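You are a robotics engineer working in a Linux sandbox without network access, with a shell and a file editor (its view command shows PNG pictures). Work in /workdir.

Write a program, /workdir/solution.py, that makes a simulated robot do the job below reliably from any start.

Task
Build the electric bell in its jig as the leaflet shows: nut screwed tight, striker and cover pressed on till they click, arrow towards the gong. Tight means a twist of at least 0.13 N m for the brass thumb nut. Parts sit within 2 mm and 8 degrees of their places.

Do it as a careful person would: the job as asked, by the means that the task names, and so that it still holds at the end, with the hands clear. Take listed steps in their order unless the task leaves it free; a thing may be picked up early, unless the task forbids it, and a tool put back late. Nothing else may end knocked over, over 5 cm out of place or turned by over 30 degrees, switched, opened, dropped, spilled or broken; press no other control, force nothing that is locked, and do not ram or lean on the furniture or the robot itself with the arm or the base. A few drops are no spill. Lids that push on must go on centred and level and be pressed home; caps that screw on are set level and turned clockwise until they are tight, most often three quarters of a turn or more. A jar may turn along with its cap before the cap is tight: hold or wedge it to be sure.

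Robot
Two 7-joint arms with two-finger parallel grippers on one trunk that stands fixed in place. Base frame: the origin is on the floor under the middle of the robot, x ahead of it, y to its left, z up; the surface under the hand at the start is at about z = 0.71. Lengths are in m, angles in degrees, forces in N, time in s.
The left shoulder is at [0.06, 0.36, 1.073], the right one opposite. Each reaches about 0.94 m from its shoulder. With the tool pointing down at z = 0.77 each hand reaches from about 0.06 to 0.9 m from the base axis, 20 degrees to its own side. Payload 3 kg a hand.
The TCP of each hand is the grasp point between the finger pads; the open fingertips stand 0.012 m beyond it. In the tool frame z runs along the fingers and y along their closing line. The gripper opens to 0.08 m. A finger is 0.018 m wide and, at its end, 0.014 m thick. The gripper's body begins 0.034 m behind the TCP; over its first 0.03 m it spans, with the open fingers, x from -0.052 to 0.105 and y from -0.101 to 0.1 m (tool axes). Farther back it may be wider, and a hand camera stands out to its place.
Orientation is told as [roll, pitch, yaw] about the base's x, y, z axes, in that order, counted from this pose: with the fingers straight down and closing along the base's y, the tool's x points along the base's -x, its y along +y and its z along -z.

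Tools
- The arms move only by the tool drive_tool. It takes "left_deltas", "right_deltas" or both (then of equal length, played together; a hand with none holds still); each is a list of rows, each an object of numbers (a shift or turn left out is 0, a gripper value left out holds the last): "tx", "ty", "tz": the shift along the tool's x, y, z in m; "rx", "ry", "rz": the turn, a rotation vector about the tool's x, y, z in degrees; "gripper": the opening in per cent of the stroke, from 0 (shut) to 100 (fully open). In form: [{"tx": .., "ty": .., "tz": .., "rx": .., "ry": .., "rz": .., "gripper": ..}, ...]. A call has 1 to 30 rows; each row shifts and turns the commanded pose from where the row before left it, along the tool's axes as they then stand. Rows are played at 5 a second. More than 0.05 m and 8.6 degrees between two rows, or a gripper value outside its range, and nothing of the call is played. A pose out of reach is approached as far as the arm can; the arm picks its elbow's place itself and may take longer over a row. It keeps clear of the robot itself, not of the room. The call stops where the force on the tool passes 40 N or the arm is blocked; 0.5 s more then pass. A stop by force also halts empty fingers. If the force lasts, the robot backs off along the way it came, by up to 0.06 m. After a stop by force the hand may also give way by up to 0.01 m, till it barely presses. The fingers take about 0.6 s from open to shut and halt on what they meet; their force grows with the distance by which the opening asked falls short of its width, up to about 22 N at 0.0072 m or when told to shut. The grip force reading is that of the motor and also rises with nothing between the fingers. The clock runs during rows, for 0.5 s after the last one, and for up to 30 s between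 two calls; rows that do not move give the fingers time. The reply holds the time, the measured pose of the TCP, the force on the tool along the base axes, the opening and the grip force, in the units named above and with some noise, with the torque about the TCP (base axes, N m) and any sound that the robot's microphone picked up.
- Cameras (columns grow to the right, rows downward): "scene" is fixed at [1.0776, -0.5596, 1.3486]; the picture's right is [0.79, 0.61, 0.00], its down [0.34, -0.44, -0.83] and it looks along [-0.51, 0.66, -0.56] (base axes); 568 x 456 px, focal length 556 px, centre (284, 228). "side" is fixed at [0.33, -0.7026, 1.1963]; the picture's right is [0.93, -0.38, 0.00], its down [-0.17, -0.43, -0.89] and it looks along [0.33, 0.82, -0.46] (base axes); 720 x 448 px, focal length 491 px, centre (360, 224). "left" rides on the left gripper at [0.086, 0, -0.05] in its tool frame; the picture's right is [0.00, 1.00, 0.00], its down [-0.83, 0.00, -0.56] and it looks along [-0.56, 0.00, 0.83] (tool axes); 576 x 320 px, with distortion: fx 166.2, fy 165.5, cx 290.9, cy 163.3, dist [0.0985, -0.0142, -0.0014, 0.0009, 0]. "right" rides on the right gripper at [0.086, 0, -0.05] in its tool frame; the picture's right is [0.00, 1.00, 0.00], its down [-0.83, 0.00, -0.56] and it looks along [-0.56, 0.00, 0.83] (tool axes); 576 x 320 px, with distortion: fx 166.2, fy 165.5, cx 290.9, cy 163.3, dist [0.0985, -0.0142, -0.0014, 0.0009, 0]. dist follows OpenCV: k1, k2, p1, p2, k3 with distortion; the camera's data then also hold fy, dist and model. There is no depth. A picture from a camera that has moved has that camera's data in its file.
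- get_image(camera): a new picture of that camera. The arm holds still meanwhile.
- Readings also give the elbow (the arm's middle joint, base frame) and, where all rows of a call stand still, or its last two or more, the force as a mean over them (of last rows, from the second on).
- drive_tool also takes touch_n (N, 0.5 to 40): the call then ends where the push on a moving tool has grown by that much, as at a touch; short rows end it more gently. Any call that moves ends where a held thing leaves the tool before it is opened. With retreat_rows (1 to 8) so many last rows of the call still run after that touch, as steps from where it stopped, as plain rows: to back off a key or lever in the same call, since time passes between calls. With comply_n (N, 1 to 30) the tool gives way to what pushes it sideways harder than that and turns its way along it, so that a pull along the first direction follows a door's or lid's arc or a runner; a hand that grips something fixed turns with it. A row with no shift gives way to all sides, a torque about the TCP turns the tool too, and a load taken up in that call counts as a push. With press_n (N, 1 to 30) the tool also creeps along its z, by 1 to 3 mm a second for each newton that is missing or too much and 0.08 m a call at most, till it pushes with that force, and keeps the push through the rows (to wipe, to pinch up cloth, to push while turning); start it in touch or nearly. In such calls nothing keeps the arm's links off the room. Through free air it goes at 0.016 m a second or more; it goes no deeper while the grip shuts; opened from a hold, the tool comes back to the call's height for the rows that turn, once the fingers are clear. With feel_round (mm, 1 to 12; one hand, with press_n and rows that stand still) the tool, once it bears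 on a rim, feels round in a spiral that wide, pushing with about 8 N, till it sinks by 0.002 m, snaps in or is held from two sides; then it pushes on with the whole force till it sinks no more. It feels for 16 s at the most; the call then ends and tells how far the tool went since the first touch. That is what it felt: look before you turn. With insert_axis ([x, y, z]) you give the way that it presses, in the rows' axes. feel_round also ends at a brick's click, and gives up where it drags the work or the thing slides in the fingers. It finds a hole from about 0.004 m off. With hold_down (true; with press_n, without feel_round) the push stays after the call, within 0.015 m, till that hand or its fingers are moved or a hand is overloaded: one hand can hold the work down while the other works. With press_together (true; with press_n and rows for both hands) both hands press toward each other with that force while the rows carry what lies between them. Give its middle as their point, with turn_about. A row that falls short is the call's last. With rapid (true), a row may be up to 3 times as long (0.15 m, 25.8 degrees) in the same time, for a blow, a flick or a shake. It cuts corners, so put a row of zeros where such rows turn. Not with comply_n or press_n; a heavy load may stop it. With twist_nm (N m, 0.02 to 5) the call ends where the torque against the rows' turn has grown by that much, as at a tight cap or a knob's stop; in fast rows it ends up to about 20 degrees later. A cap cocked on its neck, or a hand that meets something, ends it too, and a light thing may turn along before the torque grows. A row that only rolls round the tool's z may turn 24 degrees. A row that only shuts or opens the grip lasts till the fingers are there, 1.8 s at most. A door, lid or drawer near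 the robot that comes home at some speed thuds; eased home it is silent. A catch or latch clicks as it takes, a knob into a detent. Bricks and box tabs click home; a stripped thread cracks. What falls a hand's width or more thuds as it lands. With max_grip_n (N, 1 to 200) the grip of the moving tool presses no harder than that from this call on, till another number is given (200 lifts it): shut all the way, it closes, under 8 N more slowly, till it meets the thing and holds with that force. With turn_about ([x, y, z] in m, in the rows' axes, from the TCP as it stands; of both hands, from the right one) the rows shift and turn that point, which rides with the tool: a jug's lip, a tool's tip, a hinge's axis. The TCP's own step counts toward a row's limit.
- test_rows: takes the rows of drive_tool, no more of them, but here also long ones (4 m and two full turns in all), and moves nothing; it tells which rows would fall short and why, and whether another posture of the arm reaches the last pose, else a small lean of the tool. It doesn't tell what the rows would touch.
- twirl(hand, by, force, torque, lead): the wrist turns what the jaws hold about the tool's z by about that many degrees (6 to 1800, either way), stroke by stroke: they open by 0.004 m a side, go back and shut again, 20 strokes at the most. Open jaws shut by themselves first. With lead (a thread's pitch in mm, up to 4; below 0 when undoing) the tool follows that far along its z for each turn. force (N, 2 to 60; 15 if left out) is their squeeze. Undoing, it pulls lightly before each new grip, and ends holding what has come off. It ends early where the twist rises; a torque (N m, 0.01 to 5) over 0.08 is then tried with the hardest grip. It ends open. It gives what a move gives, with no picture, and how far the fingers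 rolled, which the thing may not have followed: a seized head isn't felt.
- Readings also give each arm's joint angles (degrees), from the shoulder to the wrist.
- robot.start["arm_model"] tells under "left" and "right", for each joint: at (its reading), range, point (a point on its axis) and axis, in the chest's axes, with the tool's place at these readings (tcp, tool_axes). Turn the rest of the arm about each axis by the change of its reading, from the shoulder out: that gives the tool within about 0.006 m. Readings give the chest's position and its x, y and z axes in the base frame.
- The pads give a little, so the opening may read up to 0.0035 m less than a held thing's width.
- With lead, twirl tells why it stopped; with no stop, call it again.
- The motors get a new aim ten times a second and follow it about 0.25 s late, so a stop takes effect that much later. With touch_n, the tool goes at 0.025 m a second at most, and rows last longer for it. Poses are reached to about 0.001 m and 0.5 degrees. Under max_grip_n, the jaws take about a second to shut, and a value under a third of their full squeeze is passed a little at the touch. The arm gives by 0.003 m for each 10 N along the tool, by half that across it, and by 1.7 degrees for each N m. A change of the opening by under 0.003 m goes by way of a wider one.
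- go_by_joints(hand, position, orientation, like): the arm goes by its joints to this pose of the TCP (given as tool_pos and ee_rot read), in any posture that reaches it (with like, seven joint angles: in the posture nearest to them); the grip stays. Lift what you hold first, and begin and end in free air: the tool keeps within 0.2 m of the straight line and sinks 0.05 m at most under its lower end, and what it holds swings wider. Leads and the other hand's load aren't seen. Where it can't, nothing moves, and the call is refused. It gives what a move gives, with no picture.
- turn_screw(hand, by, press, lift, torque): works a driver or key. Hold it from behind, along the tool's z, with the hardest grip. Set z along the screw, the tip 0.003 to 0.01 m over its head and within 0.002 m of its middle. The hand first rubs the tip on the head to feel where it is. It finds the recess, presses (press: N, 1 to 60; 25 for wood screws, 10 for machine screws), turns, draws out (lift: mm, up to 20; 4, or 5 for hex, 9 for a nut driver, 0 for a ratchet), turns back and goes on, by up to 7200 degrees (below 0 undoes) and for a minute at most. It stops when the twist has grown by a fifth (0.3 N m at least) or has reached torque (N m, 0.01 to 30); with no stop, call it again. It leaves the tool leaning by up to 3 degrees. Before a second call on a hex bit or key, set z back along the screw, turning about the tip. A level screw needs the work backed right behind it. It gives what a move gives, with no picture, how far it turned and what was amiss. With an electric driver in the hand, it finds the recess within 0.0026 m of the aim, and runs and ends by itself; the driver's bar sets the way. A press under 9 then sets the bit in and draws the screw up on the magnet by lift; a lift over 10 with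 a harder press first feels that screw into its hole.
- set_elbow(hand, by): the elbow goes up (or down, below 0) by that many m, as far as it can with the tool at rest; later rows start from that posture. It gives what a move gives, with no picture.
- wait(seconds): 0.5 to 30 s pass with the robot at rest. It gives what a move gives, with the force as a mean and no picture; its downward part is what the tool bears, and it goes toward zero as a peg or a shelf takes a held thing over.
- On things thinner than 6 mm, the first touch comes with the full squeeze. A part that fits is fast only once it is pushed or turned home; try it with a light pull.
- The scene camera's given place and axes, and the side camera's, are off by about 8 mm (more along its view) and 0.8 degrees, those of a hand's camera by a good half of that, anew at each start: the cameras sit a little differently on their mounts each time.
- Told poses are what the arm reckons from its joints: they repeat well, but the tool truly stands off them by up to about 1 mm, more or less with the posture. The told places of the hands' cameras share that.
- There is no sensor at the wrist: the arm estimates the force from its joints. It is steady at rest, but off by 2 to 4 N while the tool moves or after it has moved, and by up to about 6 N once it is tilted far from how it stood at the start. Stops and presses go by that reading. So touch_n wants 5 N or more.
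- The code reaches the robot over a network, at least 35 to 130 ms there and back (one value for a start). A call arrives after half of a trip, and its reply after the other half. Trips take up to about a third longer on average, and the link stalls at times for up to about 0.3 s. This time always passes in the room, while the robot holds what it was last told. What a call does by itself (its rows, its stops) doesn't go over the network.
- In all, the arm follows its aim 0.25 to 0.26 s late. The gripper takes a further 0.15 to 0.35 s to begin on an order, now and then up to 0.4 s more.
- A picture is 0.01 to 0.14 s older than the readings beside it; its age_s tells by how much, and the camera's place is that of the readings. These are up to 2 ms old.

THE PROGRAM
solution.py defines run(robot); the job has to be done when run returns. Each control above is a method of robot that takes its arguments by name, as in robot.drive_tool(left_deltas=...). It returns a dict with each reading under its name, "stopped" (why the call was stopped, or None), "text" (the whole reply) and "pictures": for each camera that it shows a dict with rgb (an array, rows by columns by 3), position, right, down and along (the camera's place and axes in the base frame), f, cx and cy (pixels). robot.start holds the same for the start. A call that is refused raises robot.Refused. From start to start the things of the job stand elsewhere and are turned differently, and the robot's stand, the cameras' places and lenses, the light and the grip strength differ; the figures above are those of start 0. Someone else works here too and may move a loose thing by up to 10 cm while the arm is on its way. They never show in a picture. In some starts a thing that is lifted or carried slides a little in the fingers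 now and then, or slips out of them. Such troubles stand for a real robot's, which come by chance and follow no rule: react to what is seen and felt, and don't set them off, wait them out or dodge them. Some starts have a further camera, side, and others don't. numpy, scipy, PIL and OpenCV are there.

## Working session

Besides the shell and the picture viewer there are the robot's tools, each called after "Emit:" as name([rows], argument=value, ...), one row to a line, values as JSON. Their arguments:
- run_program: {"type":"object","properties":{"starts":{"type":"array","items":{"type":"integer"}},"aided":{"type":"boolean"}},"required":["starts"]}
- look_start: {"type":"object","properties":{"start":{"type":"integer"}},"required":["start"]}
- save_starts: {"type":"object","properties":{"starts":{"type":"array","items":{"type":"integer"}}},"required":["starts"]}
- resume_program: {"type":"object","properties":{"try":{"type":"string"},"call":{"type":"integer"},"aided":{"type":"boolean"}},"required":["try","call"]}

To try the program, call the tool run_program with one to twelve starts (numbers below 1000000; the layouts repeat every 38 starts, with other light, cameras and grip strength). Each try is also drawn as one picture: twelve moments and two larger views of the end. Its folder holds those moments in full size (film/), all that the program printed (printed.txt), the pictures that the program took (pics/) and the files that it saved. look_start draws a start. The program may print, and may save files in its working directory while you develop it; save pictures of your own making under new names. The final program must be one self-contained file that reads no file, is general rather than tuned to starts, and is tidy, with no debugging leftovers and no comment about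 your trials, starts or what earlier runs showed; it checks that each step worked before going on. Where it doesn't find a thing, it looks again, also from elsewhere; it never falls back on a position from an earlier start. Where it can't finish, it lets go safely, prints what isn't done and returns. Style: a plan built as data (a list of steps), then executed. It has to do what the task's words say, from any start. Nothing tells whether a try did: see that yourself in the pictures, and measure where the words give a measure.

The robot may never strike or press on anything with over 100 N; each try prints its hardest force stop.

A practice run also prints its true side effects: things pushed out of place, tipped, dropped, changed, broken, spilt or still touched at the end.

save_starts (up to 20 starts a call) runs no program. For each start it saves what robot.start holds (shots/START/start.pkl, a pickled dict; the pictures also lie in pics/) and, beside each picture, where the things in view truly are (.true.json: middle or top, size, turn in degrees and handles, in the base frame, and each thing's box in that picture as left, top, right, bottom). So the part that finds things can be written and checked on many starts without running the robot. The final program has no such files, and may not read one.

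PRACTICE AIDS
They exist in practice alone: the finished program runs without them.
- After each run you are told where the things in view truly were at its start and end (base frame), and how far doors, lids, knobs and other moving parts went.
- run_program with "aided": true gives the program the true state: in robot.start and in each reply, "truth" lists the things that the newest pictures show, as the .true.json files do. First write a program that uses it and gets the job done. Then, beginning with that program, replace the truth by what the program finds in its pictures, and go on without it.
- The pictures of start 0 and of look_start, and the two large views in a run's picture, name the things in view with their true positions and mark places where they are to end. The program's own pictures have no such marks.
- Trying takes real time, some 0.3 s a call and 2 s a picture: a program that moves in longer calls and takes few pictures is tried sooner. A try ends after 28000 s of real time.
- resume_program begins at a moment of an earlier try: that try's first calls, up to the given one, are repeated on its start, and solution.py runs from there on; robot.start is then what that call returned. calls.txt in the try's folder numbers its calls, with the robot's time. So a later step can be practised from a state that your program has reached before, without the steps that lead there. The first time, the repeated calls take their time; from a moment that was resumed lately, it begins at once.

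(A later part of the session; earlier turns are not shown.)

```bash
cd /workdir && cat src/j_job.py
```

```text
# ---------------------------------------------------------------- the job

# seat: the part's place in the jig's frame. rise: how far over it the part is free of what it goes on.
# short: how far over it the fingers let go. enough: a part that has come down this far is well on.
# lean, facings: how far the hand may lean there, and how the wrist may be turned.
# top, spread: the height at which fingertips can press on the part, and their opening for that.
Step = namedtuple('Step', 'part seat rise short enough lean facings top spread finish')
PLAN = [Step('yoke', (YOKE_X, 0, 8), 6, 0, 3, 20, (180, 0), 29, 20, 'set'),
        Step('coil', (YOKE_X, 15, 15.8), 21.2, 11.5, 14, 10, (180, 0), 19, 10, 'set'),
        Step('coil', (YOKE_X, -15, 15.8), 21.2, 11.5, 14, 10, (180, 0), 19, 10, 'set'),
        Step('spacer', (STUD_X, 0, 8), 29.5, 0, 5, 10, (180, 0, 90), 18, 8, 'set'),
        Step('gong', (STUD_X, 0, 10.5), 12, 0, 4, 10, (180, 0), 16.7, 9, 'set'),
        Step('nut', (STUD_X, 0, 27.5), 10, 0, 8, 0, (90, 180, 0), 13.8, 0, 'screw'),
        Step('striker', (PILLAR_X, 0, 38), 6.5, 0, 4, 20, (180, 0, 90, 270), 11.6, 0, 'click'),
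        Step('cover', (COVER_X, 0, 8), 42, 0, 6, 20, (180, 0, 90, 270), 47, 0, 'click')]
ACTIONS, SETBACKS = 60, 15                             # so many are spent on one step at the most
PITCH, THREAD_TURNS, TIGHT = 1, 5.5, (0.18, 0.18, 0.18, 0.16, 0.16, 0.14, 0.14, 0.14)      # mm, turns, N m asked for in turn
Move = namedtuple('Move', 'action thing hand first second')


def fit_in_hand(kind, view, held, clue):
    """How a part truly sits between the pads, where it may have swivelled or slid, most likely downwards."""
    x, z, turn = np.mgrid[-10:11:2, -8:15:2, -36:37:6].reshape(3, -1)
    poses, down = view.tool @ stack(np.c_[x, 0 * x, z], turn[:, None] * EY) @ held, -view.tool[2, :3] * (1, 0, 1)

    def scores(poses, count):
        moves = inv(view.tool) @ poses
        slides = carry(moves, kind.middle[None])[:, 0] - carry(held, kind.middle)
        odd = norm(slides - np.maximum(slides @ unit(down), 0)[:, None] * unit(down))
        swivels = np.degrees(np.abs(np.arctan2(*(moves @ inv(held))[:, 0, [2, 0]].T)))
        return kind.rate(poses, [clue], count)[0] - seen * (0.1 * odd + 0.03 * swivels + 0.15 * (norm(slides) > 1.5))

    seen = kind.rate((view.tool @ held)[None], [clue])[1][0]
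    starts = [view.tool @ held, *poses[distinct(kind, poses, scores(poses, 100), 2, 4)]]
    fits = np.array([refine(kind, at, [view], (2, 1.5, 1.5), (slack, 0.5, slack, 0.3, slack, 0.3), PILLAR, axes=view.tool[:3, :3])[0]
                     for at, slack in zip(starts, (0.3, 0.8, 0.8, 0.8, 0.8))])
    log('  in hand', (scores(fits, 200) / seen).round(2))  #dev
    return inv(view.tool) @ fits[(scores(fits, 200) + 0.1 * seen * (np.arange(len(fits)) == 0)).argmax()]


class Fitter(Bench):
    """Carries out the steps of the plan."""

    troubles = ()                                      # what has gone wrong in the present step, and with which hand

    def carry_out(self, step):
        """Work at a step till its part is built in. Gives whether that came about."""
        thing = max((t for t in self.things if t.kind.name == step.part and not t.built), key=lambda t: t.at[2, 2] if t.found else -2)
        self.troubles = []
        for _ in range(ACTIONS):
            try:
                self.advance(step, thing)
            except (Setback, self.robot.Refused) as trouble:
                if str(trouble) not in dict(self.troubles):
                    print('%s: %s' % (step.part, trouble))
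                self.troubles.append((str(trouble), self.active))
                log('SETBACK', trouble)  #dev
                self.recover(step, thing)
            if thing.built or len(self.troubles) > SETBACKS:
                break
        return thing.built

    def advance(self, step, thing):
        """Do the next thing that brings a step nearer to its end."""
        log('ADVANCE', step.part, 't%d' % self.active.reading['time'], 'found' * bool(thing.found), 'seated' * bool(thing.seated), None if thing.at is None else (thing.middle.round(1), round(angle(thing.at[:3, 2], EZ))))  #dev
        lost = [other for other in self.loose if not other.found and (other is thing or not other.sought)]
        if self.active.thing:
            self.unload(self.active)
        elif thing.seated:
            self.secure(step, thing, self.active)
        elif lost:
            self.seek(lost[0])
        else:
            move = self.next_move(step, thing)
            subject = move.thing if move and thing.witness else thing
            hand = move.hand if move else min(self.nearest(thing), key=lambda hand: hand is thing.witness)
            log('  move', move and (move.action.__name__, move.thing.kind.name, move.hand.side))  #dev
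            if subject.witness is not hand:
                self.study(subject, hand)
            else:
                self.use(hand)
                move.action(step, *move[1:])

    def recover(self, step, thing):
        """Take note if a part has left the fingers. Have things looked at anew; after several setbacks, all over the bench."""
        hand = self.active
        if hand.thing:
            hand.grip(0)
            if not hand.holds:
                hand.thing.put(raised(hand.tool @ hand.held, min(20 - hand.tool[2, 3], 0)), False)
                thing.seated = hand.thing is thing and norm((thing.middle - step.seat)[:2]) < 50
                hand.thing = None
                hand.grip(hand.width + 4)
        elif len(self.troubles) % 5 == 0 and not thing.seated:
            thing.put(None, False)
        for other in self.loose:
            other.witness = None

    def next_move(self, step, thing):
        """Build a part in if it can be taken well; else move it, or what is in the way, into the open; else push it there."""
        hands = [(hand, (hand is not self.active) + sum(0.5 for _, which in self.troubles if which is hand)) for hand in self.hands]

        def direct(*without):
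            return building_grip(step, thing.kind, thing.at, hands, self.clutter(thing, *without))

        def indirect(*without):
            clutter = self.clutter(thing, *without)
            return clearing_move(thing.kind, thing.at, hands, clutter, lambda at: building_grip(step, thing.kind, at, hands, clutter))

        def pushing(*without):
            return pushing_move(thing.kind, thing.at, hands, self.clutter(thing, *without))

        def make_room(way):
            spots = [thing.middle, np.array(step.seat)]
            near = [t for t in self.loose if t.found and t is not thing and t.kind.name in PINCHES and norm(t.middle - spots).min() < 170]
            for other in sorted(near, key=lambda t: norm(t.middle - spots).min() - 2 * t.kind.radius):
                if way(other) and (found := clearing_move(other.kind, other.at, hands, self.clutter(other), avoid=spots)):
                    return Move(self.shift, other, *found[1:])
            return None

        if found := direct():
            return Move(self.build_in, thing, *found[1:])
        if thing.moves and thing.at[2, 2] > 0.9 and (move := make_room(direct)):
            return move
        if found := indirect():
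            return Move(self.shift, thing, *found[1:])
        if move := make_room(direct) or make_room(indirect):
            return move
        if found := pushing():
            return Move(self.push, thing, *found[1:])
        return make_room(pushing)

    def close_in(self, thing, hand, tool, opening):
        """Bring the fingers to a pose beside a part, after a last look at it. Gives the pose, set right by that look."""
        at = thing.at
        self.shunned.append(tool)
        hand.travel(backed(tool, APPROACH), self.clutter(), opening)
        view = hand.look()
        self.review([view])
        if thing.witness is not hand:
            raise Setback('the %s is not where it was' % thing.kind.name)
        thing.at = refine(thing.kind, at, thing.views + [view], (1.5, 1.5), (1, 1, 0.2, 0.2, 0.2, 3), BOARD + self.solids(thing))[0]
        log('  last look', thing.middle - carry(at, thing.kind.middle), rotvec(thing.at @ inv(at)))  #dev
        tool = thing.at @ inv(at) @ tool
        if self.clutter(thing).hand_room(np.array(between(hand.goal, tool, 10, 8)), opening, 0).min() < -3:
            raise Setback('something has come between the hand and the %s' % thing.kind.name)
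        if hand.ease(tool, 3) > 3:
            hand.back_off(APPROACH)
            raise Setback('the fingers met something on their way to the %s' % thing.kind.name)
        return tool

    def pick(self, thing, hand, grip):
        """Take a part up."""
        log('  grip cost %.1f pinch %d turn %d lean %d aside %d gap %d width %.1f' % tuple(grip[k] for k in ('cost', 'pinch', 'turn', 'lean', 'aside', 'gap', 'width')), 'z', (thing.at @ grip['pose'])[:3, 2])  #dev
        opening = min(grip['width'] + grip['gap'], 80)
        tool = self.close_in(thing, hand, thing.at @ grip['pose'], opening)
        hand.grip(0)
        if not max(grip['width'] - 6.5, 2) < hand.opening < grip['width'] + 3:
            hand.grip(opening)
            hand.back_off(APPROACH)
            raise Setback('the grip on the %s did not close as it should' % thing.kind.name)
        hand.thing, hand.width, hand.held = thing, hand.opening, pose((inv(hand.tool) @ tool)[:3, 3] * (1, 0, 1)) @ inv(grip['pose'])
        thing.put(thing.at, False)
        hand.rise(APPROACH, self.clutter())

    def regard(self, hand):
        """Look at what the hand holds, and past it."""
        view, kind = hand.look(), hand.thing.kind
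        hand.check_hold()
        hand.held = fit_in_hand(kind, view, hand.held, self.clues([view])[0])
        view.hand += [s.moved(hand.held) for s in kind.solids]
        self.review([view])
        return view

    def let_go(self, hand, at, gap):
        hand.grip(hand.opening + gap)
        hand.thing.put(at)
        hand.thing = None
        hand.back_off(APPROACH)

    def set_down(self, hand, place):
        """Put what the hand holds down gently."""
        log('  set down at', carry(place, hand.thing.kind.middle), 'tilt', angle(place[:3, 2], EZ))  #dev
        hand.travel(raised(place, 20) @ inv(hand.held), self.clutter())
        self.regard(hand)
        tool = raised(place, -hand.thing.kind.clearance(place[None], GROUND)[0]) @ inv(hand.held)
        if self.clutter().hand_room(tool[None], hand.opening, 1, hand.load)[0] < -4:
            raise Setback('there is no room to set the %s down' % hand.thing.kind.name)
        hand.ease(raised(tool, -1.5), 1.5, 6)
        hand.thing.moves += 1
        self.let_go(hand, hand.tool @ hand.held, 10)

    def unload(self, hand):
        """Set a part down in the open as it hangs, else where it came from."""
        kind, clutter = hand.thing.kind, self.clutter()
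        stand, spots = grounded(kind, (hand.tool @ hand.held)[None])[0], free_spots(kind, hand.tool[:3, 3], clutter)
        ways = placings(hand, stand, inv(hand.held), min(hand.opening + 10, 80), spots, clutter)
        self.set_down(hand, ways[0][1] if ways else hand.thing.at)

    def shift(self, step, thing, hand, grip, place):
        self.pick(thing, hand, grip)
        self.set_down(hand, place)

    def push(self, step, thing, hand, first, last):
        way = (last - first)[:3, 3]
        left = hand.ease(shifted(self.close_in(thing, hand, first, 0), way), 4, 9)
        thing.put(shifted(thing.at, way - left * unit(way)))
        hand.back_off(APPROACH)

    def build_in(self, step, thing, hand, grip, seat):
        self.pick(thing, hand, grip)
        hand.clicks = 0
        seat = self.insert(step, hand, seat)
        thing.seated, thing.presses = True, 0
        if step.finish == 'screw':
            hand.thing = None
            thing.put(seat)
            self.screw(thing, hand, seat)
        else:
            self.let_go(hand, seat, 7)
            if step.finish == 'click':
                self.press(step, thing, hand)

    def insert(self, step, hand, seat):
        """Lower a held part on to its seat, feeling for it if need be. Gives the seat as it was seen."""
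        for _ in range(3):
            hand.travel(raised(seat, step.rise + 10) @ inv(hand.held), self.clutter())
            seen = self.jig_shift([self.regard(hand)]) @ seat
            goal = seen @ inv(hand.held)
            log('  seat seen off by', (seen - seat)[:3, 3], 'lean', angle(goal[:3, 2], -EZ))  #dev
            if angle(goal[:3, 2], -EZ) > step.lean + 15 or self.clutter().hand_room(raised(goal, step.enough)[None], hand.opening, 0)[0] < -1:
                raise Setback('the %s has slid too far in the fingers' % step.part)
            hand.move(raised(goal, step.rise + 5), 4)
            hand.ease(raised(goal, step.short or -1.5), 1.2, 8)
            log('  inserted, left', (hand.tool - goal)[:3, 3])  #dev
            if (hand.tool - goal)[2, 3] > step.enough and hand.holds:
                hand.press(12, feel_round=3)
                log('  felt, left', (hand.tool - goal)[:3, 3])  #dev
            hand.check_hold()
            if (hand.tool - goal)[2, 3] <= step.enough:
                return seen
            hand.move(raised(hand.goal, 12), 4)
        raise Setback('the %s does not go on' % step.part)

    def reach_over(self, step, hand, point, opening):
        """Bring the hand, upright, over a point."""
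        clutter = self.clutter()
        tools = np.array([pose(point) @ spin(facing) @ DOWN for facing in step.facings])
        costs = strain(hand, tools, clutter) + angle(tools[:, :3, 0], hand.tool[:3, 0]) / 90
        hand.travel(raised(tools[costs.argmin()], 20), clutter, opening)
        return tools[costs.argmin()]

    def press(self, step, thing, hand):
        """Press a part home with the fingertips; one that clicks, harder if it hasn't yet."""
        tool = self.reach_over(step, hand, carry(thing.at, (0, 0, step.top + TIP)), step.spread)
        hand.ease(raised(tool, step.seat[2] - thing.at[2, 3] - 2), 1.5, 6)
        for force in (20, 30) if step.finish == 'click' else (10,):
            hand.press(force)
            log('  pressed', force, (hand.tool - tool)[:3, 3], 'clicks', hand.clicks)  #dev
            if hand.clicks:
                break
        thing.fast, thing.presses = hand.clicks > 0, thing.presses + 1
        hand.back_off(APPROACH)

    def screw(self, thing, hand, seat):
        """Run the nut that is between the fingers down its thread, stroke by stroke, and twist it tight."""
        thing.presses += 1
        axis, level, turned = seat[:3, 3] * (1, 1, 0), seat[2, 3] + 15.5, 0

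        def upright(lift=0):
            along = hand.goal[:3, 0]
            return pose(axis + (level + lift) * EZ, (0, 0, np.degrees(np.arctan2(-along[1], -along[0])))) @ DOWN

        def roll(degrees):
            count = int(abs(degrees) // 23) + 1
            hand.drive([hand.goal @ spin(degrees * k / count) for k in range(1, count + 1)])

        while turned < 360 * THREAD_TURNS:
            hand.grip(0)
            if hand.opening < 15:
                hand.grip(28)
                raise Setback('the nut is not between the fingers')
            stroke = np.clip(min(hand.roll_room()[0] - 20, 360 * THREAD_TURNS + 1 - turned), 8, 250)
            start, turns = raised(hand.goal, -1.2 if turned < 360 else -0.5), np.linspace(0, stroke, int(stroke // 8.4) + 2)[1:]
            hand.drive([nudged(start, np.array([0, 0, -PITCH * turn / 360, 0, 0, -turn]), axis) for turn in turns])
            turned += stroke
            hand.grip(28)
            hand.drive(between(hand.goal, upright(max(4.5 - PITCH * turned / 360, 0)), 4, 4))
            roll(30 - hand.roll_room()[1] if turned < 360 * THREAD_TURNS else (hand.roll_room()[0] - hand.roll_room()[1]) / 2)
        proofs = 0
        for torque in TIGHT:
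            hand.note(self.robot.twirl(hand=hand.side, by=240, force=60, torque=torque, lead=PITCH))
            proofs = proofs + 1 if 'torque asked for' in hand.reading['text'] else 0
            hand.drive(between(hand.goal, upright(), 4, 4))
            if proofs == 2:
                break
        thing.fast = proofs > 0
        hand.back_off(APPROACH)

    def seat_fit(self, step, thing, hand):
        """A part's pose at its seat, as seen from two sides, or None if it isn't there."""
        kind, seat = thing.kind, pose(step.seat)
        thing.put(seat)
        views = self.inspect(thing, hand)
        clues = self.clues(views, thing)
        turns = [pose(kind.middle, turn) @ pose(-kind.middle) for turn in ((0, 0, 0), (0, 0, 90), (0, 0, 180), (180, 0, 0), (127.3, 127.3, 0))]
        fits = []
        for turn in turns[:5 if step.part in ('coil', 'nut') else 3 if step.part == 'cover' else 1]:
            poses = np.array([raised(seat, up) @ turn for up in range(-1, 14)])
            start = poses[kind.rate(poses, clues)[0].argmax()]
            fits.append(refine(kind, start, views, (2, 1.5, 1.5), (1, 1, 1, 2, 2, 4), PILLAR + self.solids(thing))[0])
        total, seen = kind.rate(np.array(fits), clues)
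        best = (total - 0.15 * seen[0] * (np.arange(len(fits)) > 0)).argmax()
        at = inv(self.jig_shift(views)) @ fits[best]
        log('  seat fit', (total / seen).round(2), (at - seat)[:3, 3], rotvec(at), 'raw', (fits[best] - seat)[:3, 3])  #dev
        del clues
        self.review(views)
        return at if total[best] > -0.1 * seen[best] else None

    def secure(self, step, thing, hand):
        """See how a part sits in its seat, and make it fast or press it down if it needs that."""
        seat, at = pose(step.seat), self.seat_fit(step, thing, hand)
        if at is None:
            thing.seated = thing.found = False
            raise Setback('the %s is not in its seat' % step.part)
        thing.at = min(at @ thing.kind.twins, key=lambda at: norm(rotvec(at)))
        off = (thing.at - seat)[:3, 3]
        askew = angle(thing.at[:3, 2], EZ) if thing.kind.turned else norm(rotvec(thing.at))
        home = off[2] < 1.5 + thing.presses and norm(off[:2]) < 2.5 and askew < 8
        if home and (thing.fast or step.finish == 'set' or step.finish == 'click' and thing.presses > 1):
            thing.at, thing.built = seat, True
        elif thing.fast and thing.presses > 2:
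            raise Setback('the %s is fast but does not sit right' % step.part)
        elif askew > 20 or thing.presses > (2 if step.finish == 'click' else 0) and step.finish != 'screw':
            thing.seated = False
        elif step.finish == 'screw':
            hand.ease(self.reach_over(step, hand, thing.at[:3, 3] + (0, 0, 15), 30), 2)
            self.screw(thing, hand, raised(thing.at, -off[2]))
        else:
            self.press(step, thing, hand)

    def finish(self):
        """Put down whatever is still held, and take the hand away."""
        for action in (self.unload, self.lower, self.park):
            try:
                if self.active and (self.active.thing or action == self.park):
                    action(self.active)
            except (Setback, self.robot.Refused) as trouble:
                print(trouble)

    def lower(self, hand):
        hand.ease(raised(hand.goal, BENCH_Z - hand.goal[2, 3]), 4)
        self.let_go(hand, hand.tool @ hand.held, 10)


def run(robot):
    fitter, todo = Fitter(robot), list(PLAN)
    for _ in range(3):
        try:
            fitter.start()
        except (Setback, robot.Refused) as trouble:
            print(trouble)
            continue
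        while todo and fitter.carry_out(todo[0]):
            todo.pop(0)
        break
    fitter.finish()
    print('Not done: ' + ', '.join(step.part for step in todo) if todo else 'The bell is built.')
```

```bash
cd /workdir && cat src/a_geo.py src/b_kit.py src/c_kin.py
```

```text
from collections import namedtuple
from functools import lru_cache
from operator import itemgetter

import cv2
import numpy as np
from scipy.spatial import ConvexHull
from scipy.spatial.transform import Rotation

EX, EY, EZ = np.eye(3)


# ---------------------------------------------------------------- poses (4 x 4 matrices, mm and degrees)

def pose(at=(0, 0, 0), turn=(0, 0, 0)):
    """A pose from a place and either a rotation vector or a rotation matrix."""
    turn = np.asarray(turn, float)
    out = np.eye(4)
    out[:3, :3] = turn if turn.ndim == 2 else cv2.Rodrigues(np.radians(turn))[0]
    out[:3, 3] = at
    return out


def spin(degrees):
    return pose(turn=(0, 0, degrees))


def inv(p):
    return pose(-p[:3, :3].T @ p[:3, 3], p[:3, :3].T)


def carry(p, points):
    """Points moved by a pose, or by each of a stack of poses."""
    points = np.asarray(points, float)
    if p.ndim == 2:
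        return points @ p[:3, :3].T + p[:3, 3]
    return points @ p[:, :3, :3].transpose(0, 2, 1) + p[:, None, :3, 3]


def shifted(p, by):
    return pose(by) @ p


def nudged(p, step, about):
    """A pose after a small shift and turn (six numbers) about a point."""
    return pose(about + step[:3], step[3:]) @ shifted(p, -about)


def rotvec(p):
    return Rotation.from_matrix(p[:3, :3]).as_rotvec(degrees=True)


def norm(v):
    return np.linalg.norm(v, axis=-1)


def unit(v):
    v = np.asarray(v, float)
    return v / np.maximum(norm(v), 1e-9)[..., None]


def angle(a, b):
    return np.degrees(np.arccos(np.clip(unit(a) @ unit(b), -1, 1)))


def apart(a, b):
    """Distance and angle between two poses."""
    return norm(a[:3, 3] - b[:3, 3]), norm(rotvec(inv(a) @ b))


def sphere(count):
    """Directions spread evenly all round."""
    k = np.arange(count) + 0.5
    z, turn = 1 - 2 * k / count, np.pi * (1 + 5 ** 0.5) * k
    return np.c_[np.sqrt(1 - z * z) * np.cos(turn), np.sqrt(1 - z * z) * np.sin(turn), z]


def stack(places, turns):
    """Poses from places and rotation vectors."""
    out = np.tile(np.eye(4), (len(places), 1, 1))
    out[:, :3, :3], out[:, :3, 3] = Rotation.from_rotvec(turns, degrees=True).as_matrix(), places
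    return out


def swing(a, b):
    """The least turn that takes direction a to direction b."""
    axis = np.cross(a, b)
    if norm(axis) < 1e-6:
        axis = np.cross(a, [0.6, 0.8, 0.01])
    return pose(turn=unit(axis) * angle(a, b))


# ---------------------------------------------------------------- shapes made of convex solids

STANDS_OUT = {'print': 1, 'plate': 1, 'hole': -1, 'pad': -1}      # always lighter, or darker, than their surround


class Solid:
    """The convex hull of some corners, of one material."""

    def __init__(self, material, corners):
        self.material = material
        self.corners = np.asarray(corners, float)
        self.hull = ConvexHull(self.corners)
        self.planes = np.unique(self.hull.equations.round(5), axis=0)
        self.middle = self.corners.mean(0)
        self.radius = norm(self.corners - self.middle).max()

    def moved(self, p):
        return Solid(self.material, carry(p, self.corners))

    def gap(self, points):
        """How far the points lie outside (a lower bound), below 0 inside."""
        return (points @ self.planes[:, :3].T + self.planes[:, 3]).max(-1)

    def distance(self, points):
        """The same, but nearly true beside edges and corners too."""
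        ways = np.vstack([self.planes[:, :3], sphere(100)])
        return (points @ ways.T - (self.corners @ ways.T).max(0)).max(-1)

    def blocks(self, points, eye):
        """Which of the points this solid hides from the eye."""
        here = points @ self.planes[:, :3].T + self.planes[:, 3] + 0.02
        there = self.planes[:, :3] @ eye + self.planes[:, 3] + 0.02
        with np.errstate(divide='ignore', invalid='ignore'):
            cross = here / (here - there)
        enter = np.where(here > 0, np.where(there < 0, cross, 2), 0).max(1)
        leave = np.where((there > 0) & (here <= 0), cross, 1).min(1)
        return enter < leave

    def reach(self, eye, rays):
        """How many lengths of each ray it is from the eye to this solid; infinite where the ray misses it."""
        out, to = np.full(len(rays), np.inf, np.float32), self.middle - eye
        near = np.flatnonzero(to @ to - (rays @ to.astype(np.float32)) ** 2 < self.radius ** 2)
        rates = self.planes[:, :3].astype(np.float32) @ rays[near].T + np.float32(1e-9)
        cross = -(self.planes[:, :3] @ eye + self.planes[:, 3]).astype(np.float32)[:, None] / rates
        enter, leave = np.where(rates < 0, cross, 0).max(0), np.where(rates > 0, cross, np.inf).min(0)
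        out[near] = np.where((0 < enter) & (enter < leave), enter, np.inf)
        return out


def box(material, xs, ys, zs):
    return Solid(material, [(x, y, z) for x in xs for y in ys for z in zs])


def lathe(material, profile, at=(0, 0), sides=24):
    """A round solid about a vertical axis, from (radius, height) pairs."""
    turns = np.arange(sides) * 2 * np.pi / sides
    return Solid(material, [(at[0] + r * np.cos(t), at[1] + r * np.sin(t), z) for r, z in profile for t in turns])


def prism(material, outline, zs):
    return Solid(material, [(x, y, z) for x, y in outline for z in zs])


def mirrored(solid):
    """A solid and its mirror image in y."""
    return [solid, Solid(solid.material, solid.corners * (1, -1, 1))]


def skin(solids, spacing):
    """Points spread evenly over the outside of some solids, with their normals and materials."""
    chance = np.random.default_rng(0)
    points, normals, materials = [], [], []
    for solid in solids:
        faces = solid.corners[solid.hull.simplices]
        areas = norm(np.cross(faces[:, 1] - faces[:, 0], faces[:, 2] - faces[:, 0])) / 2
        count = max(4, round(areas.sum() / spacing ** 2))
        picks = np.searchsorted(np.cumsum(areas), (np.arange(count) + 0.5) / count * areas.sum())
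        points.append((faces[picks] * chance.dirichlet((1, 1, 1), count)[:, :, None]).sum(1))
        normals.append(solid.hull.equations[picks, :3])
        materials += [solid.material] * count
    points, normals = np.vstack(points), np.vstack(normals)
    outside = np.min([s.gap(points + 0.01 * normals) for s in solids], 0) > 0
    return points[outside], normals[outside], np.array(materials)[outside]


def hidden(solids, points, eye):
    out = np.zeros(len(points), bool)
    rays = unit(points - eye)
    for solid in solids:
        to = solid.middle - eye
        near = ~out & (to @ to - (rays @ to) ** 2 < solid.radius ** 2)
        if near.any():
            out[near] = solid.blocks(points[near], eye)
    return out


class Shape:
    """Solids, with points spread along their edges."""

    def __init__(self, solids, spacing=1.2):
        self.solids = solids
        rows = []
        for solid in solids:
            hull = solid.hull
            thick = -solid.gap(solid.middle) > 0.1
            for face, others in enumerate(hull.neighbors):
                for k, other in enumerate(others):
                    first, second = hull.equations[[face, other], :3]
                    if other < face or first @ second > 0.9999:
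                        continue
                    a, b = solid.corners[np.delete(hull.simplices[face], k)]
                    count = max(1, round(norm(b - a) / spacing))
                    rest = np.r_[(b - a) / count, first, second, thick and first @ second < 0.78,
                                 STANDS_OUT.get(solid.material, 0)]
                    rows += [np.r_[a + (b - a) * (i + 0.5) / count, rest] for i in range(count)]
        rows = np.array(rows)
        rows = rows[np.min([s.gap(rows[:, :3]) for s in solids], 0) > -0.02]
        self.points, self.steps, self.first, self.second = np.split(rows[:, :12], 4, axis=1)
        self.sharp, self.sign = rows[:, 12] > 0, rows[:, 13]
        self.corners = np.vstack([s.corners for s in solids])
        self.middle = (self.corners.min(0) + self.corners.max(0)) / 2
        self.radius = norm(self.corners - self.middle).max()

    def edges(self, eye):
        """Numbers of the edge points that show from an eye, and which of these are outline rather than crease."""
        to = eye - self.points
        a, b = (to * self.first).sum(1) > 0, (to * self.second).sum(1) > 0
        ids = np.flatnonzero((a != b) | (a & b & self.sharp))
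        ids = ids[~hidden(self.solids, self.points[ids], eye)]
        return ids, (a != b)[ids]
# ---------------------------------------------------------------- the kit, the bench and the hand
# The jig's frame has its origin under the middle of the bell's base, on top of the board;
# x runs towards the gong, y away from the robot. A part's frame lies parallel to it once the part is built in.

BENCH_Z = -15
STUD_X, YOKE_X, PILLAR_X, COVER_X = 36, -29.3, -56.3, -39.3
TIP = 11.85


def rounded(a, b, r):
    return [(i * (a - r + r * np.cos(t)), j * (b - r + r * np.sin(t)))
            for i in (1, -1) for j in (1, -1) for t in np.radians([0, 22.5, 45, 67.5, 90])]


def dot(material, radius, z, at=(0, 0)):
    return lathe(material, [(radius, z), (radius, z + (0.06 if z else -0.06))], at, 16)


def rim(material, outer, inner, zs):
    """A rectangular frame, as four mitred bars."""
    (a, b), (c, d) = outer, inner
    return (mirrored(prism(material, [(-a, b), (a, b), (c, d), (-c, d)], zs))
            + [prism(material, [(s * a, -b), (s * a, b), (s * c, d), (s * c, -d)], zs) for s in (1, -1)])


BENCH = [box('wood', (-700, 480), (-135, 700), (BENCH_Z - 30, BENCH_Z))]
BOARD = [box('board', (-250, 250), (-100, 100), (BENCH_Z, 0))]
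FITTINGS = (rim('white', (83.8, 48.8), (76.7, 41.6), (0, 6.6))
            + [box('white', (-45, 45), (-95, -81), (0, 0.1)), box('white', (-209, -193), (-1.3, 41.9), (0, 12.7))]
            + [lathe('steel', [(3, 0), (3, 2), (1.5, 4)], at, 8) for at in ((-203, -52), (-136, -52), (224, -52), (224, 45))])
PILLAR = [box('black', (PILLAR_X - 5.7, PILLAR_X + 5.7), (-15.7, 15.7), (8, 38))]
BASE = ([box('black', (-75, 75), (-40, 40), (0, 8)),
         lathe('steel', [(3.7, 8), (3.7, 26)], (STUD_X, 0), 12), lathe('steel', [(2.5, 26), (2.5, 37.5)], (STUD_X, 0), 12)]
        + PILLAR + mirrored(lathe('steel', [(1.8, 38), (1.8, 44.5)], (PILLAR_X, 9), 12))
        + mirrored(lathe('brass', [(3.5, 8), (3.5, 11)], (66.2, 31.1), 12))
        + mirrored(box('black', (YOKE_X - 8.4, YOKE_X + 8.4), (10, 25.5), (8, 14))))
FURNITURE = [box('card', (-97, 97), (-120, 120), (0, 142)).moved(pose((-383, 268, BENCH_Z), (0, 0, 4))),
             box('machine', (-270, 300), (250, 700), (BENCH_Z, 80)),
             box('machine', (-340, 300), (335, 700), (BENCH_Z, 245)),
             box('machine', (-700, -300), (345, 700), (BENCH_Z, 480)),
             box('machine', (-340, 300), (520, 700), (BENCH_Z, 480))]
LEAFLET = [box('plate', (-210, 210), (-96, 96.5), (0, 1.7)),
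           Solid('card', [(x, y, z) for x in (-210, 210) for y, z in ((-96, 3), (-93, 2), (46, 265), (49, 263))]),
           Solid('card', [(x, y, z) for x in (-127, 127) for y, z in ((-92, 2), (95, 2), (15, 200))])]
LANDMARKS = Shape(rim('print', (83.8, 48.8), (76.9, 41.55), (6.5, 6.6)) + [box('board', (-250, 250), (-100, 100), (-0.1, 0))], 3)

YOKE = ([box('steel', (-5.8, 5.8), (-22.85, 22.85), (0, 7.8))]
        + mirrored(Solid('iron', [(i * r, 15 + j * r, z) for i in (1, -1) for j in (1, -1)
                                  for r, z in ((3.5, 7.8), (3.5, 27), (2.3, 29))])))
FLANGE = [(i * x, j * y) for i in (1, -1) for j in (1, -1) for x, y in ((12.4, 2), (12.1, 6), (9.8, 9.8), (5.9, 11.9))]
COIL = [prism('flange', FLANGE, (0, 1)), prism('flange', FLANGE, (18, 19)), lathe('copper', [(9.3, 1), (9.3, 18)]),
        box('label', (-12, 12), (-5.6, 5.6), (19, 19.04)),
        box('hole', (-3.65, 3.65), (-3.65, 3.65), (19.04, 19.1)), box('hole', (-3.65, 3.65), (-3.65, 3.65), (-0.06, 0))]
SPACER = [lathe('white', [(8.9, 0), (8.9, 18)]), dot('bore', 4.2, 0), dot('bore', 4.2, 18)]
GONG = [lathe('mirror', [(28.9, 0), (28.9, 5), (27.4, 12.7)], sides=36),
        lathe('chrome', [(27.3, 12.7), (25.3, 14.4), (17, 15.9), (10, 16.7), (5, 17)], sides=36), dot('hole', 4, 17)]
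NUT = [lathe('brass', [(10, 0), (10, 11.3), (7.6, 13.8)]), dot('hole', 3.1, 0)]
STRIKER = ([box('brass', (-5.9, 5.9), (-15.9, 15.9), (0, 11.6)), box('steel', (5.9, 15.4), (-7, 7), (1.9, 2.3)),
            box('steel', (15.4, 39.2), (-21, 21), (2, 3.4)), box('steel', (39.2, 71), (-0.6, 0.6), (2.6, 3.8)),
            lathe('brass', [(3.2 * np.cos(t), 3.2 * np.sin(t) - 7.6) for t in np.radians([-72, -36, 0, 36, 72])], (70.9, 0), 12)]
           + mirrored(dot('hole', 2.35, 11.6, (0, 9))) + mirrored(dot('hole', 2.35, 0, (0, 9))))
COVER = [box('red', (-28.9, 28.9), (-34.5, 34.5), (0, 46.9)), box('print', (-21.1, 5.2), (-6.7, 6.7), (46.9, 46.96)),
         prism('print', [(11.9, 8.5), (11.9, -8.5), (24.5, 0)], (46.9, 46.96)), box('slot', (28.9, 28.96), (-3.6, 3.6), (0, 36.8))]
TAPE = [prism('tape', [(r * np.cos(t), r * np.sin(t)) for r in (38, 46) for t in np.radians([a, a + 15])], (0, 8))
        for a in range(0, 360, 15)]

PALM = [Solid('hand', [(i * x, j * y, z) for i in (1, -1) for j in (1, -1)
                       for x, y, z in ((15, 92, -34), (20, 101, -45), (24, 101, -110), (32, 30, -75), (32, 30, -110))]),
        box('hand', (-52, -30), (-16, 16), (-84, -41)),
        Solid('hand', [(x, y, z) for y in (-17, 17) for x, z in ((86, -41), (109, -64), (87, -86), (65, -58), (28, -95))]),
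        lathe('hand', [(46, -95), (46, -160)], sides=12), box('hand', (-34, 34), (-97, 97), (-148, -105))]
FINGER = [box('hand', (-9, 9), (0, 14.5), (-6.5, TIP)),
          Solid('hand', [(i * x, y, z) for i in (1, -1) for x, y, z in ((9, 9, -6.5), (9, 17, -6.5), (11, 10, -34), (11, 27, -34))])]
PADS = Shape(mirrored(box('pad', (-9.4, 9.4), (40.4, 49.1), (-5.8, 8.5))))
# ---------------------------------------------------------------- arm kinematics

DOWN = pose(turn=(0, 180, 0))


def tool_pose(reading, side):
    turn = Rotation.from_euler('xyz', reading[side + '_ee_rot'], degrees=True).as_matrix()
    return pose(1000 * np.array(reading[side + '_tool_pos']), turn) @ DOWN


class Chain:
    """One arm's joints, for whole stacks of postures at once."""

    def __init__(self, start, side):
        model = start['arm_model'][side]
        chest = pose(1000 * np.array(start['chest position']), np.array(start['chest axes']).T)
        self.zero = np.array(model['at'])
        self.low, self.high = np.array(model['range']).T
        self.points = carry(chest, 1000 * np.array(model['point']))
        self.axes = unit(np.array(model['axis']) @ chest[:3, :3].T)
        self.tool = tool_pose(start, side)
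        self.sense = np.sign(self.axes[6] @ self.tool[:3, 2])          # the arms are mirror images

    def forward(self, joints):
        """Tool poses, joint places and joint axes."""
        count = len(joints)
        turn, shift = np.tile(np.eye(3), (count, 1, 1)), np.zeros((count, 3))
        points, axes = [], []
        for point, axis, change in zip(self.points, self.axes, (joints - self.zero).T):
            points.append(turn @ point + shift)
            axes.append(turn @ axis)
            turn = turn @ Rotation.from_rotvec(change[:, None] * axis, degrees=True).as_matrix()
            shift = points[-1] - turn @ point
        frames = np.tile(np.eye(4), (count, 1, 1))
        frames[:, :3, :3], frames[:, :3, 3] = turn, shift
        return frames @ self.tool, np.stack(points, 1), np.stack(axes, 1)

    def solve(self, goals, seeds=None, wrist=None, rounds=24):
        """Elbow-up postures for tool poses, and their room to the joint limits (below 0: out of reach).

        They are sought from some seeds, or else with the last joint within half a turn of a given angle."""
        if seeds is None:
            ahead = goals[:, :3, 3] - 150 * goals[:, :3, 2] - self.points[0]
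            joints = np.tile([0., 25, 0, 110, 0, 45, 0], (len(goals), 1))
            joints[:, 0] = np.degrees(np.arctan2(ahead[:, 1], ahead[:, 0])) * self.sense
            tools, _, axes = self.forward(joints)
            twist = Rotation.from_matrix(goals[:, :3, :3] @ tools[:, :3, :3].transpose(0, 2, 1)).as_quat()
            roll = 2 * np.degrees(np.arctan2((twist[:, :3] * axes[:, 6]).sum(1), twist[:, 3]))
            middle = (self.low[6] + self.high[6]) / 2 if wrist is None else wrist
            joints[:, 6] = (roll - middle + 180) % 360 - 180 + middle
        else:
            joints = np.array(seeds, float)
        for turn in range(rounds):
            tools, points, axes = self.forward(joints)
            twist = Rotation.from_matrix(goals[:, :3, :3] @ tools[:, :3, :3].transpose(0, 2, 1)).as_rotvec()
            miss = np.c_[(goals - tools)[:, :3, 3] / 300, twist]
            rates = np.concatenate([np.cross(axes, tools[:, None, :3, 3] - points) / 300, axes], 2)
            wish = np.zeros_like(joints)
            if turn < rounds - 5:
                wish[:, 2] = -0.3 * joints[:, 2]
                wish += np.maximum(self.low + 25 - joints, 0) - np.maximum(joints - self.high + 25, 0)
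            wish = np.radians(wish)[:, :, None]
            square = rates.transpose(0, 2, 1) @ rates + 1e-3 * np.eye(6)
            step = wish + rates @ np.linalg.solve(square, miss[:, :, None] - rates.transpose(0, 2, 1) @ wish)
            step = np.degrees(step[:, :, 0])
            joints = joints + step / np.maximum(1, np.abs(step).max(1, keepdims=True) / 20)
            joints = np.clip(joints, self.low, self.high)
        room = np.minimum(joints - self.low, self.high - joints)
        room[:, 3] = np.minimum(joints[:, 3] - 30, room[:, 3])
        return joints, np.where(norm(miss) < 0.005, room.min(1), -1)
```

```bash
cd /workdir && cat src/f_hand.py src/e_map.py
```

```text
# ---------------------------------------------------------------- one hand

ROW = 'tx', 'ty', 'tz', 'rx', 'ry', 'rz'
FOREARM = (310, 0), (230, 0), (160, 40), (80, 68), (0, 78), (0, 0)       # balls that fill it: how far back and aside
CRUISE = 85                                            # the tool's least height on longer ways
READY = pose((600, 0, 1100)) @ DOWN                    # high over the bench, in the robot's frame
GIVE = 0.3                                             # how far the arm gives for each newton


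class Setback(Exception):
    """Something did not go as planned; the step starts over."""


def partway(a, b, shares):
    step = np.r_[b[:3, 3] - a[:3, 3], rotvec(b @ inv(a))]
    return [nudged(a, step * share, a[:3, 3]) for share in shares]


def between(a, b, millimetres, degrees):
    """Poses on the straight way from a to b, b included."""
    distance, turn = apart(a, b)
    count = max(1, int(np.ceil(max(distance / millimetres, turn / degrees))))
    return partway(a, b, np.arange(1, count + 1) / count)


def line(corners, millimetres, degrees):
    return [p for a, b in zip(corners, corners[1:]) if max(apart(a, b)) > 0.01 for p in between(a, b, millimetres, degrees)]


def backed(tool, distance):
    return tool @ pose((0, 0, -distance))


def raised(p, distance):
    return shifted(p, (0, 0, distance))


class Hand:
    """One arm with its gripper and camera. Poses are in the jig's frame, as this arm reckons it."""

    def __init__(self, robot, side):
        self.robot, self.side = robot, side
        self.chain = Chain(robot.start, side)
        self.reading = robot.start
        self.aim = tool_pose(robot.start, side)
        self.mount = inv(self.aim) @ camera_pose(robot.start['pictures'][side])
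        self.jig = np.eye(4)
        self.thing = self.held = None                     # what it carries, and that thing's pose in the tool's frame
        self.width = 0                                    # the opening with which it took hold
        self.clicks = 0

    @property
    def tool(self):
        return inv(self.jig) @ tool_pose(self.reading, self.side)

    @property
    def goal(self):
        return inv(self.jig) @ self.aim

    @property
    def opening(self):
        return 1000 * self.reading[self.side + '_gripper_width']

    @property
    def joints(self):
        return np.array(self.reading[self.side + '_joint angles'])

    @property
    def holds(self):
        return self.opening > self.width / 2

    @property
    def load(self):
        return None if self.thing is None else carry(self.held, self.thing.kind.feet)

    def note(self, reading):
        """Take in the reply to a move."""
        self.reading, self.aim = reading, tool_pose(reading, self.side)
        self.clicks += any(line.startswith('heard') and ('snap' in line or 'click' in line) for line in reading['text'].splitlines())

    def drive(self, poses, opening=None, **options):
        """Play one row for each pose. Gives the reason for a stop, if there was one."""
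        for first in range(0, len(poses), 30):
            aims = [self.aim] + [self.jig @ target for target in poses[first:first + 30]]
            steps = [inv(a) @ b for a, b in zip(aims, aims[1:])]
            rows = [dict(zip(ROW, np.r_[step[:3, 3] / 1000, rotvec(step)].round(7).tolist())) for step in steps]
            if opening is not None:
                rows[0]['gripper'] = float(np.clip(opening / 0.8, 0, 100))
            self.note(self.robot.drive_tool(**{self.side + '_deltas': rows}, **options))
            if self.reading['stopped']:
                return self.reading['stopped']
            if 'press_n' not in options and max(apart(self.aim, aims[-1])) < 6:
                self.aim, = partway(aims[-1], self.aim, [0.35])           # the arm's steady error is learnt bit by bit
        return None

    def move(self, target, pace=40, **options):
        """Go straight to a pose, by so many millimetres a row."""
        stop = self.drive(between(self.goal, target, pace, 8), **options)
        if stop:
            raise Setback(stop)

    def ease(self, target, pace, force=7):
        """Go gently towards a pose, till something is in the way. Gives the distance that is left."""
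        way = unit((target - self.goal)[:3, 3])
        for push in (force, force + 2):
            stop = self.drive(between(self.goal, target, pace, 4), touch_n=push)
            left = (target - self.tool)[:3, 3] @ way
            if not stop or left < 1.5:
                break
        return left

    def press(self, force, **options):
        """Push straight down with some force, then take the push off again."""
        down = -self.tool[2, :3]
        self.drive([self.goal] * 6, press_n=force, insert_axis=down.round(4).tolist(), **options)
        tool, push = self.tool, max(self.reading[self.side + '_wrist_force'][2], 0)
        self.aim = raised(self.aim, -GIVE * push)
        self.drive([tool])

    def grip(self, opening):
        self.drive([self.goal], opening)

    def check_hold(self):
        if not self.holds:
            raise Setback('the %s has left the fingers' % self.thing.kind.name)

    def back_off(self, distance):
        self.drive(between(self.goal, backed(self.goal, distance), 8, 8))

    def swing_to(self, place):
        """Go by the joints to a high pose in the robot's frame, and into the posture that the plans reckon with."""
        like = self.chain.solve(place[None])[0][0]
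        turn = Rotation.from_matrix((place @ DOWN)[:3, :3]).as_euler('xyz', degrees=True)
        try:
            self.note(self.robot.go_by_joints(hand=self.side, position=(place[:3, 3] / 1000).tolist(),
                                              orientation=turn.tolist(), like=like.tolist()))
        except self.robot.Refused:
            log('  swing refused')  #dev
            self.move(inv(self.jig) @ place, 45)

    def roll_room(self):
        """How far the wrist can still roll about the tool's z, forwards and backwards."""
        rooms = self.chain.high[6] - self.joints[6], self.joints[6] - self.chain.low[6]
        return rooms if self.chain.sense > 0 else rooms[::-1]

    def look(self):
        self.reading = self.robot.wait(seconds=0.5)
        picture = self.robot.get_image(camera=self.side)['pictures'][self.side]
        view = View(picture, tool_pose(self.reading, self.side), self.opening)
        view.put(self.tool, self.mount)
        return view

    def arm_room(self, joints, clutter):
        """How far the forearm and the wrist keep from everything, in each posture."""
        _, points, axes = self.chain.forward(joints)
        axes = axes * self.chain.sense
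        balls = [points[:, 4] - back * axes[:, 4] + aside * axes[:, 5] for back, aside in FOREARM]
        balls += [points[:, 6] - back * axes[:, 6] for back in (90, 130)]
        return clutter.ball_room(carry(inv(self.jig), np.stack(balls, 1)), 52)

    def postures(self, tools, clutter, seeds=None):
        """Postures for tool poses, and their room to the joint limits and to things; below 0 where the arm can't be."""
        joints, room = self.chain.solve(self.jig @ tools, seeds)
        return joints, np.minimum(room, self.arm_room(joints, clutter) - 6)

    def cramped(self, target, clutter):
        """Whether the forearm would come close to something at a near pose, with the elbow as it now stands."""
        return self.arm_room(self.chain.solve(self.jig @ target[None], self.joints[None], rounds=5)[0], clutter)[0] < 18

    def straighten(self, target, clutter):
        """Bring an elbow that has wandered aside back up, before going down to a pose."""
        like = self.chain.solve(self.aim[None])[0][0]
        if np.abs(like - self.joints).max() > (5 if self.cramped(target, clutter) else 30):
            sweep = inv(self.jig) @ self.chain.forward(np.linspace(self.joints, like, 12))[0]
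            log('  straighten', self.joints.round(), like.round(), 'sweep', norm(sweep[:, :3, 3] - sweep[0, :3, 3]).max().round(), (sweep[:, 2, 3] - sweep[0, 2, 3]).min().round())  #dev
            if clutter.hand_room(sweep, self.opening, 8, self.load).min() > 6:
                self.swing_to(self.aim)

    def above(self, low, level, clutter, opening):
        """A pose at some level with a clear straight way from a lower one, or None; it slants away from the leaflet if need be."""
        for aside in (0, 30, 80, 160):
            high = shifted(low, (aside, 0, level - low[2, 3]))
            rooms = clutter.hand_room(np.array([low, *between(low, high, 10, 4)]), opening, 2, self.load)
            if rooms.min() > min(rooms[0] - 1, 0):
                return high
        return None

    def rise(self, distance, clutter):
        """Go up a little, or else backwards."""
        high = self.above(self.goal, self.goal[2, 3] + distance, clutter, self.opening)
        self.move(backed(self.goal, distance) if high is None else high, 8)

    def route(self, target, clutter, opening):
        """A clear way to a pose, as the part up and across and the part down; straight if that is free. Or None."""
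        start = self.goal
        low = min(start[2, 3], target[2, 3])
        if clutter.hand_room(target[None], opening, 1, self.load)[0] < 0:
            return None
        for lift in (None, 0, 30, 70, 130, 200, 300):
            ends = [start, target]
            if lift is None and (norm((start - target)[:2, 3]) > 70 and low < CRUISE or self.cramped(target, clutter)):
                continue
            if lift is not None:
                ends = [self.above(end, max(end[2, 3], min(max(low, CRUISE) + lift, 400)), clutter, opening) for end in ends]
                if any(end is None for end in ends):
                    continue
            joints, room = self.postures(np.array(ends), clutter)
            joints[0] = self.chain.solve(self.jig @ ends[0][None], wrist=self.joints[6])[0][0]
            count = int(max(apart(*ends)[0] / 30, np.abs(joints[1] - joints[0]).max() / 6)) + 1
            share = np.linspace(0, 1, count + 1)[1:, None]
            seeds = joints[0] + (joints[1] - joints[0]) * share
            across = inv(self.jig) @ self.chain.forward(seeds)[0]
            across[:, :3, 3] = ends[0][:3, 3] + (ends[1] - ends[0])[:3, 3] * share
            across[-1] = ends[1]
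            joints, rooms = self.postures(across, clutter, seeds)
            if min(room[1], rooms.min()) < 0 or self.arm_room(joints, clutter).min() < (18 if lift is None and count < 5 else 45):
                continue
            if clutter.hand_room(np.array(line([ends[0], *across], 10, 4) or ends), opening, 8, self.load).min() > 6:
                return line([start, ends[0], *across], 45, 8.4) or [ends[1]], line([ends[1], target], 45, 8.4)
        return None

    def travel(self, target, clutter, opening=None):
        """Go to a pose by a clear way, first undoing an upper arm that has twisted far round."""
        if abs(self.joints[2]) > 80:
            log('  twisted', self.joints)  #dev
            self.follow(inv(self.jig) @ READY, clutter)
            self.swing_to(READY)
        self.follow(target, clutter, opening)

    def follow(self, target, clutter, opening=None):
        """Go to a pose by a clear way, and feel for obstacles on its last, low part."""
        legs = self.route(target, clutter, self.opening if opening is None else opening)
        if legs is None:
            log('  no way from', self.goal[:3].round(2).tolist(), 'to', target[:3].round(2).tolist(), self.joints)  #dev
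            if self.goal[2, 3] < 2 * CRUISE:
                self.rise(30, clutter)
            raise Setback('no clear way for the %s hand' % self.side)
        stop = None
        for way in legs:
            high = max([k + 1 for k, p in enumerate(way) if p[2, 3] > CRUISE - 1], default=0)
            stop = stop or self.drive(way[:high], opening) or self.drive(way[high:], opening, touch_n=12)
            if not stop and way is legs[0] and self.goal[2, 3] > CRUISE - 1:
                self.straighten(target, clutter)
        if not stop and max(apart(self.tool, target)) > 2.5:
            stop = self.drive(between(self.goal, target, 20, 8), touch_n=12)
        if stop or max(apart(self.tool, target)) > 5:
            raise Setback(stop or 'the %s hand fell short' % self.side)

    def facing(self, spot, heading, lean, distance):
        """The tool pose that has the camera look at a spot, heading that way and leaning that far from straight down."""
        camera = spin(heading - 90) @ pose(turn=(180 + lean, 0, 0)) @ spin(180)
        return backed(pose(spot) @ camera, distance) @ inv(self.mount)
# ---------------------------------------------------------------- what stands where, for keeping clear

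MAP_LOW, MAP_SIZE = np.array([-750, -450]), np.array([1500, 1150])


def stamp(heights, solids):
    """Raise a height map (one cell a millimetre) to the tops of some solids."""
    for solid in solids:
        low = np.clip(np.floor(solid.corners[:, :2].min(0) - MAP_LOW), 0, MAP_SIZE - 1).astype(int)
        high = np.clip(np.ceil(solid.corners[:, :2].max(0) - MAP_LOW), 0, MAP_SIZE - 1).astype(int) + 1
        x, y = np.ogrid[low[0]:high[0], low[1]:high[1]]
        top, bottom = np.inf, -np.inf
        for a, b, c, d in solid.planes:
            level = -(a * (x + MAP_LOW[0]) + b * (y + MAP_LOW[1]) + d) / (c if abs(c) > 1e-6 else 1e-6)
            top, bottom = (np.minimum(top, level), bottom) if c > -1e-6 else (top, np.maximum(bottom, level))
        patch = heights[low[0]:high[0], low[1]:high[1]]
        patch[:] = np.where(top >= bottom, np.maximum(patch, top), patch)
    return heights


def height(heights, points):
    cells = np.clip(np.rint(points[..., :2] - MAP_LOW).astype(int), 0, MAP_SIZE - 1)
    return heights[cells[..., 0], cells[..., 1]]


def outer_points(solids, spacing):
    shape = Shape(solids, spacing)
    return np.vstack([shape.corners, shape.points, skin(solids, spacing)[0]])


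GROUND = stamp(np.full(MAP_SIZE, BENCH_Z, np.float32), BOARD + FITTINGS + BASE)
ROOM = stamp(GROUND.copy(), FURNITURE)
PALM_POINTS = outer_points(PALM, 14)
FINGER_POINTS = np.vstack([outer_points(FINGER[:1], 3.5), outer_points(FINGER[1:], 6)])
PALM_CORNERS, FINGER_CORNERS = (np.vstack([s.corners for s in solids]) for solids in (PALM, FINGER))
TIP_POINTS = np.array([(x, y, TIP) for x in np.linspace(-9, 9, 5) for y in np.linspace(0, 14.5, 4)])


class Clutter:
    """The room with some loose things in it, and the tool poses at which a grip has gone wrong."""

    def __init__(self, solids, overhangs, shunned):
        self.heights, self.overhangs, self.shunned = stamp(ROOM.copy(), solids), overhangs, shunned
        self.grown = {}

    def room(self, points, margin):
        """The least height of some points over whatever lies within a margin of them."""
        if margin not in self.grown:
            form = cv2.MORPH_ELLIPSE if margin < 12 else cv2.MORPH_RECT
            self.grown[margin] = cv2.dilate(self.heights, cv2.getStructuringElement(form, (2 * margin + 1,) * 2)).astype(np.float16)
        room = points[..., 2] - height(self.grown[margin], points)
        for solid in self.overhangs:
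            near = points[..., 0] < solid.corners[:, 0].max() + margin + 12
            room[near] = np.minimum(room[near], 10 * (solid.gap(points[near]) - margin))
        return room.min(-1)

    def ball_room(self, centres, radius):
        """How far each row of balls keeps from everything."""
        under = centres[:, :, None] + radius * unit([(0, 0, -1), (1, 0, -1), (0, 1, -1), (-1, 0, -1), (0, -1, -1)])
        sides = [solid.distance(centres).min(1) - radius for solid in FURNITURE + self.overhangs]
        return np.min([self.room(under.reshape(len(centres), -1, 3), 8), *sides], 0)

    def finger_room(self, tools, opening, margin, points=FINGER_POINTS):
        side = tools[:, None, :3, 1] * np.reshape(opening, (-1, 1, 1)) / 2
        return np.minimum(*(self.room(carry(tools, points * (1, sign, 1)) + sign * side, margin) for sign in (1, -1)))

    def hand_room(self, tools, opening, margin, load=None):
        """The least height of the hand, and of the points it carries, over things near it, for each tool pose."""
        room = np.minimum(self.finger_room(tools, opening, margin), self.room(carry(tools, PALM_POINTS), margin + 6) - 1)
        return room if load is None else np.minimum(room, self.room(carry(tools, load), margin))
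```

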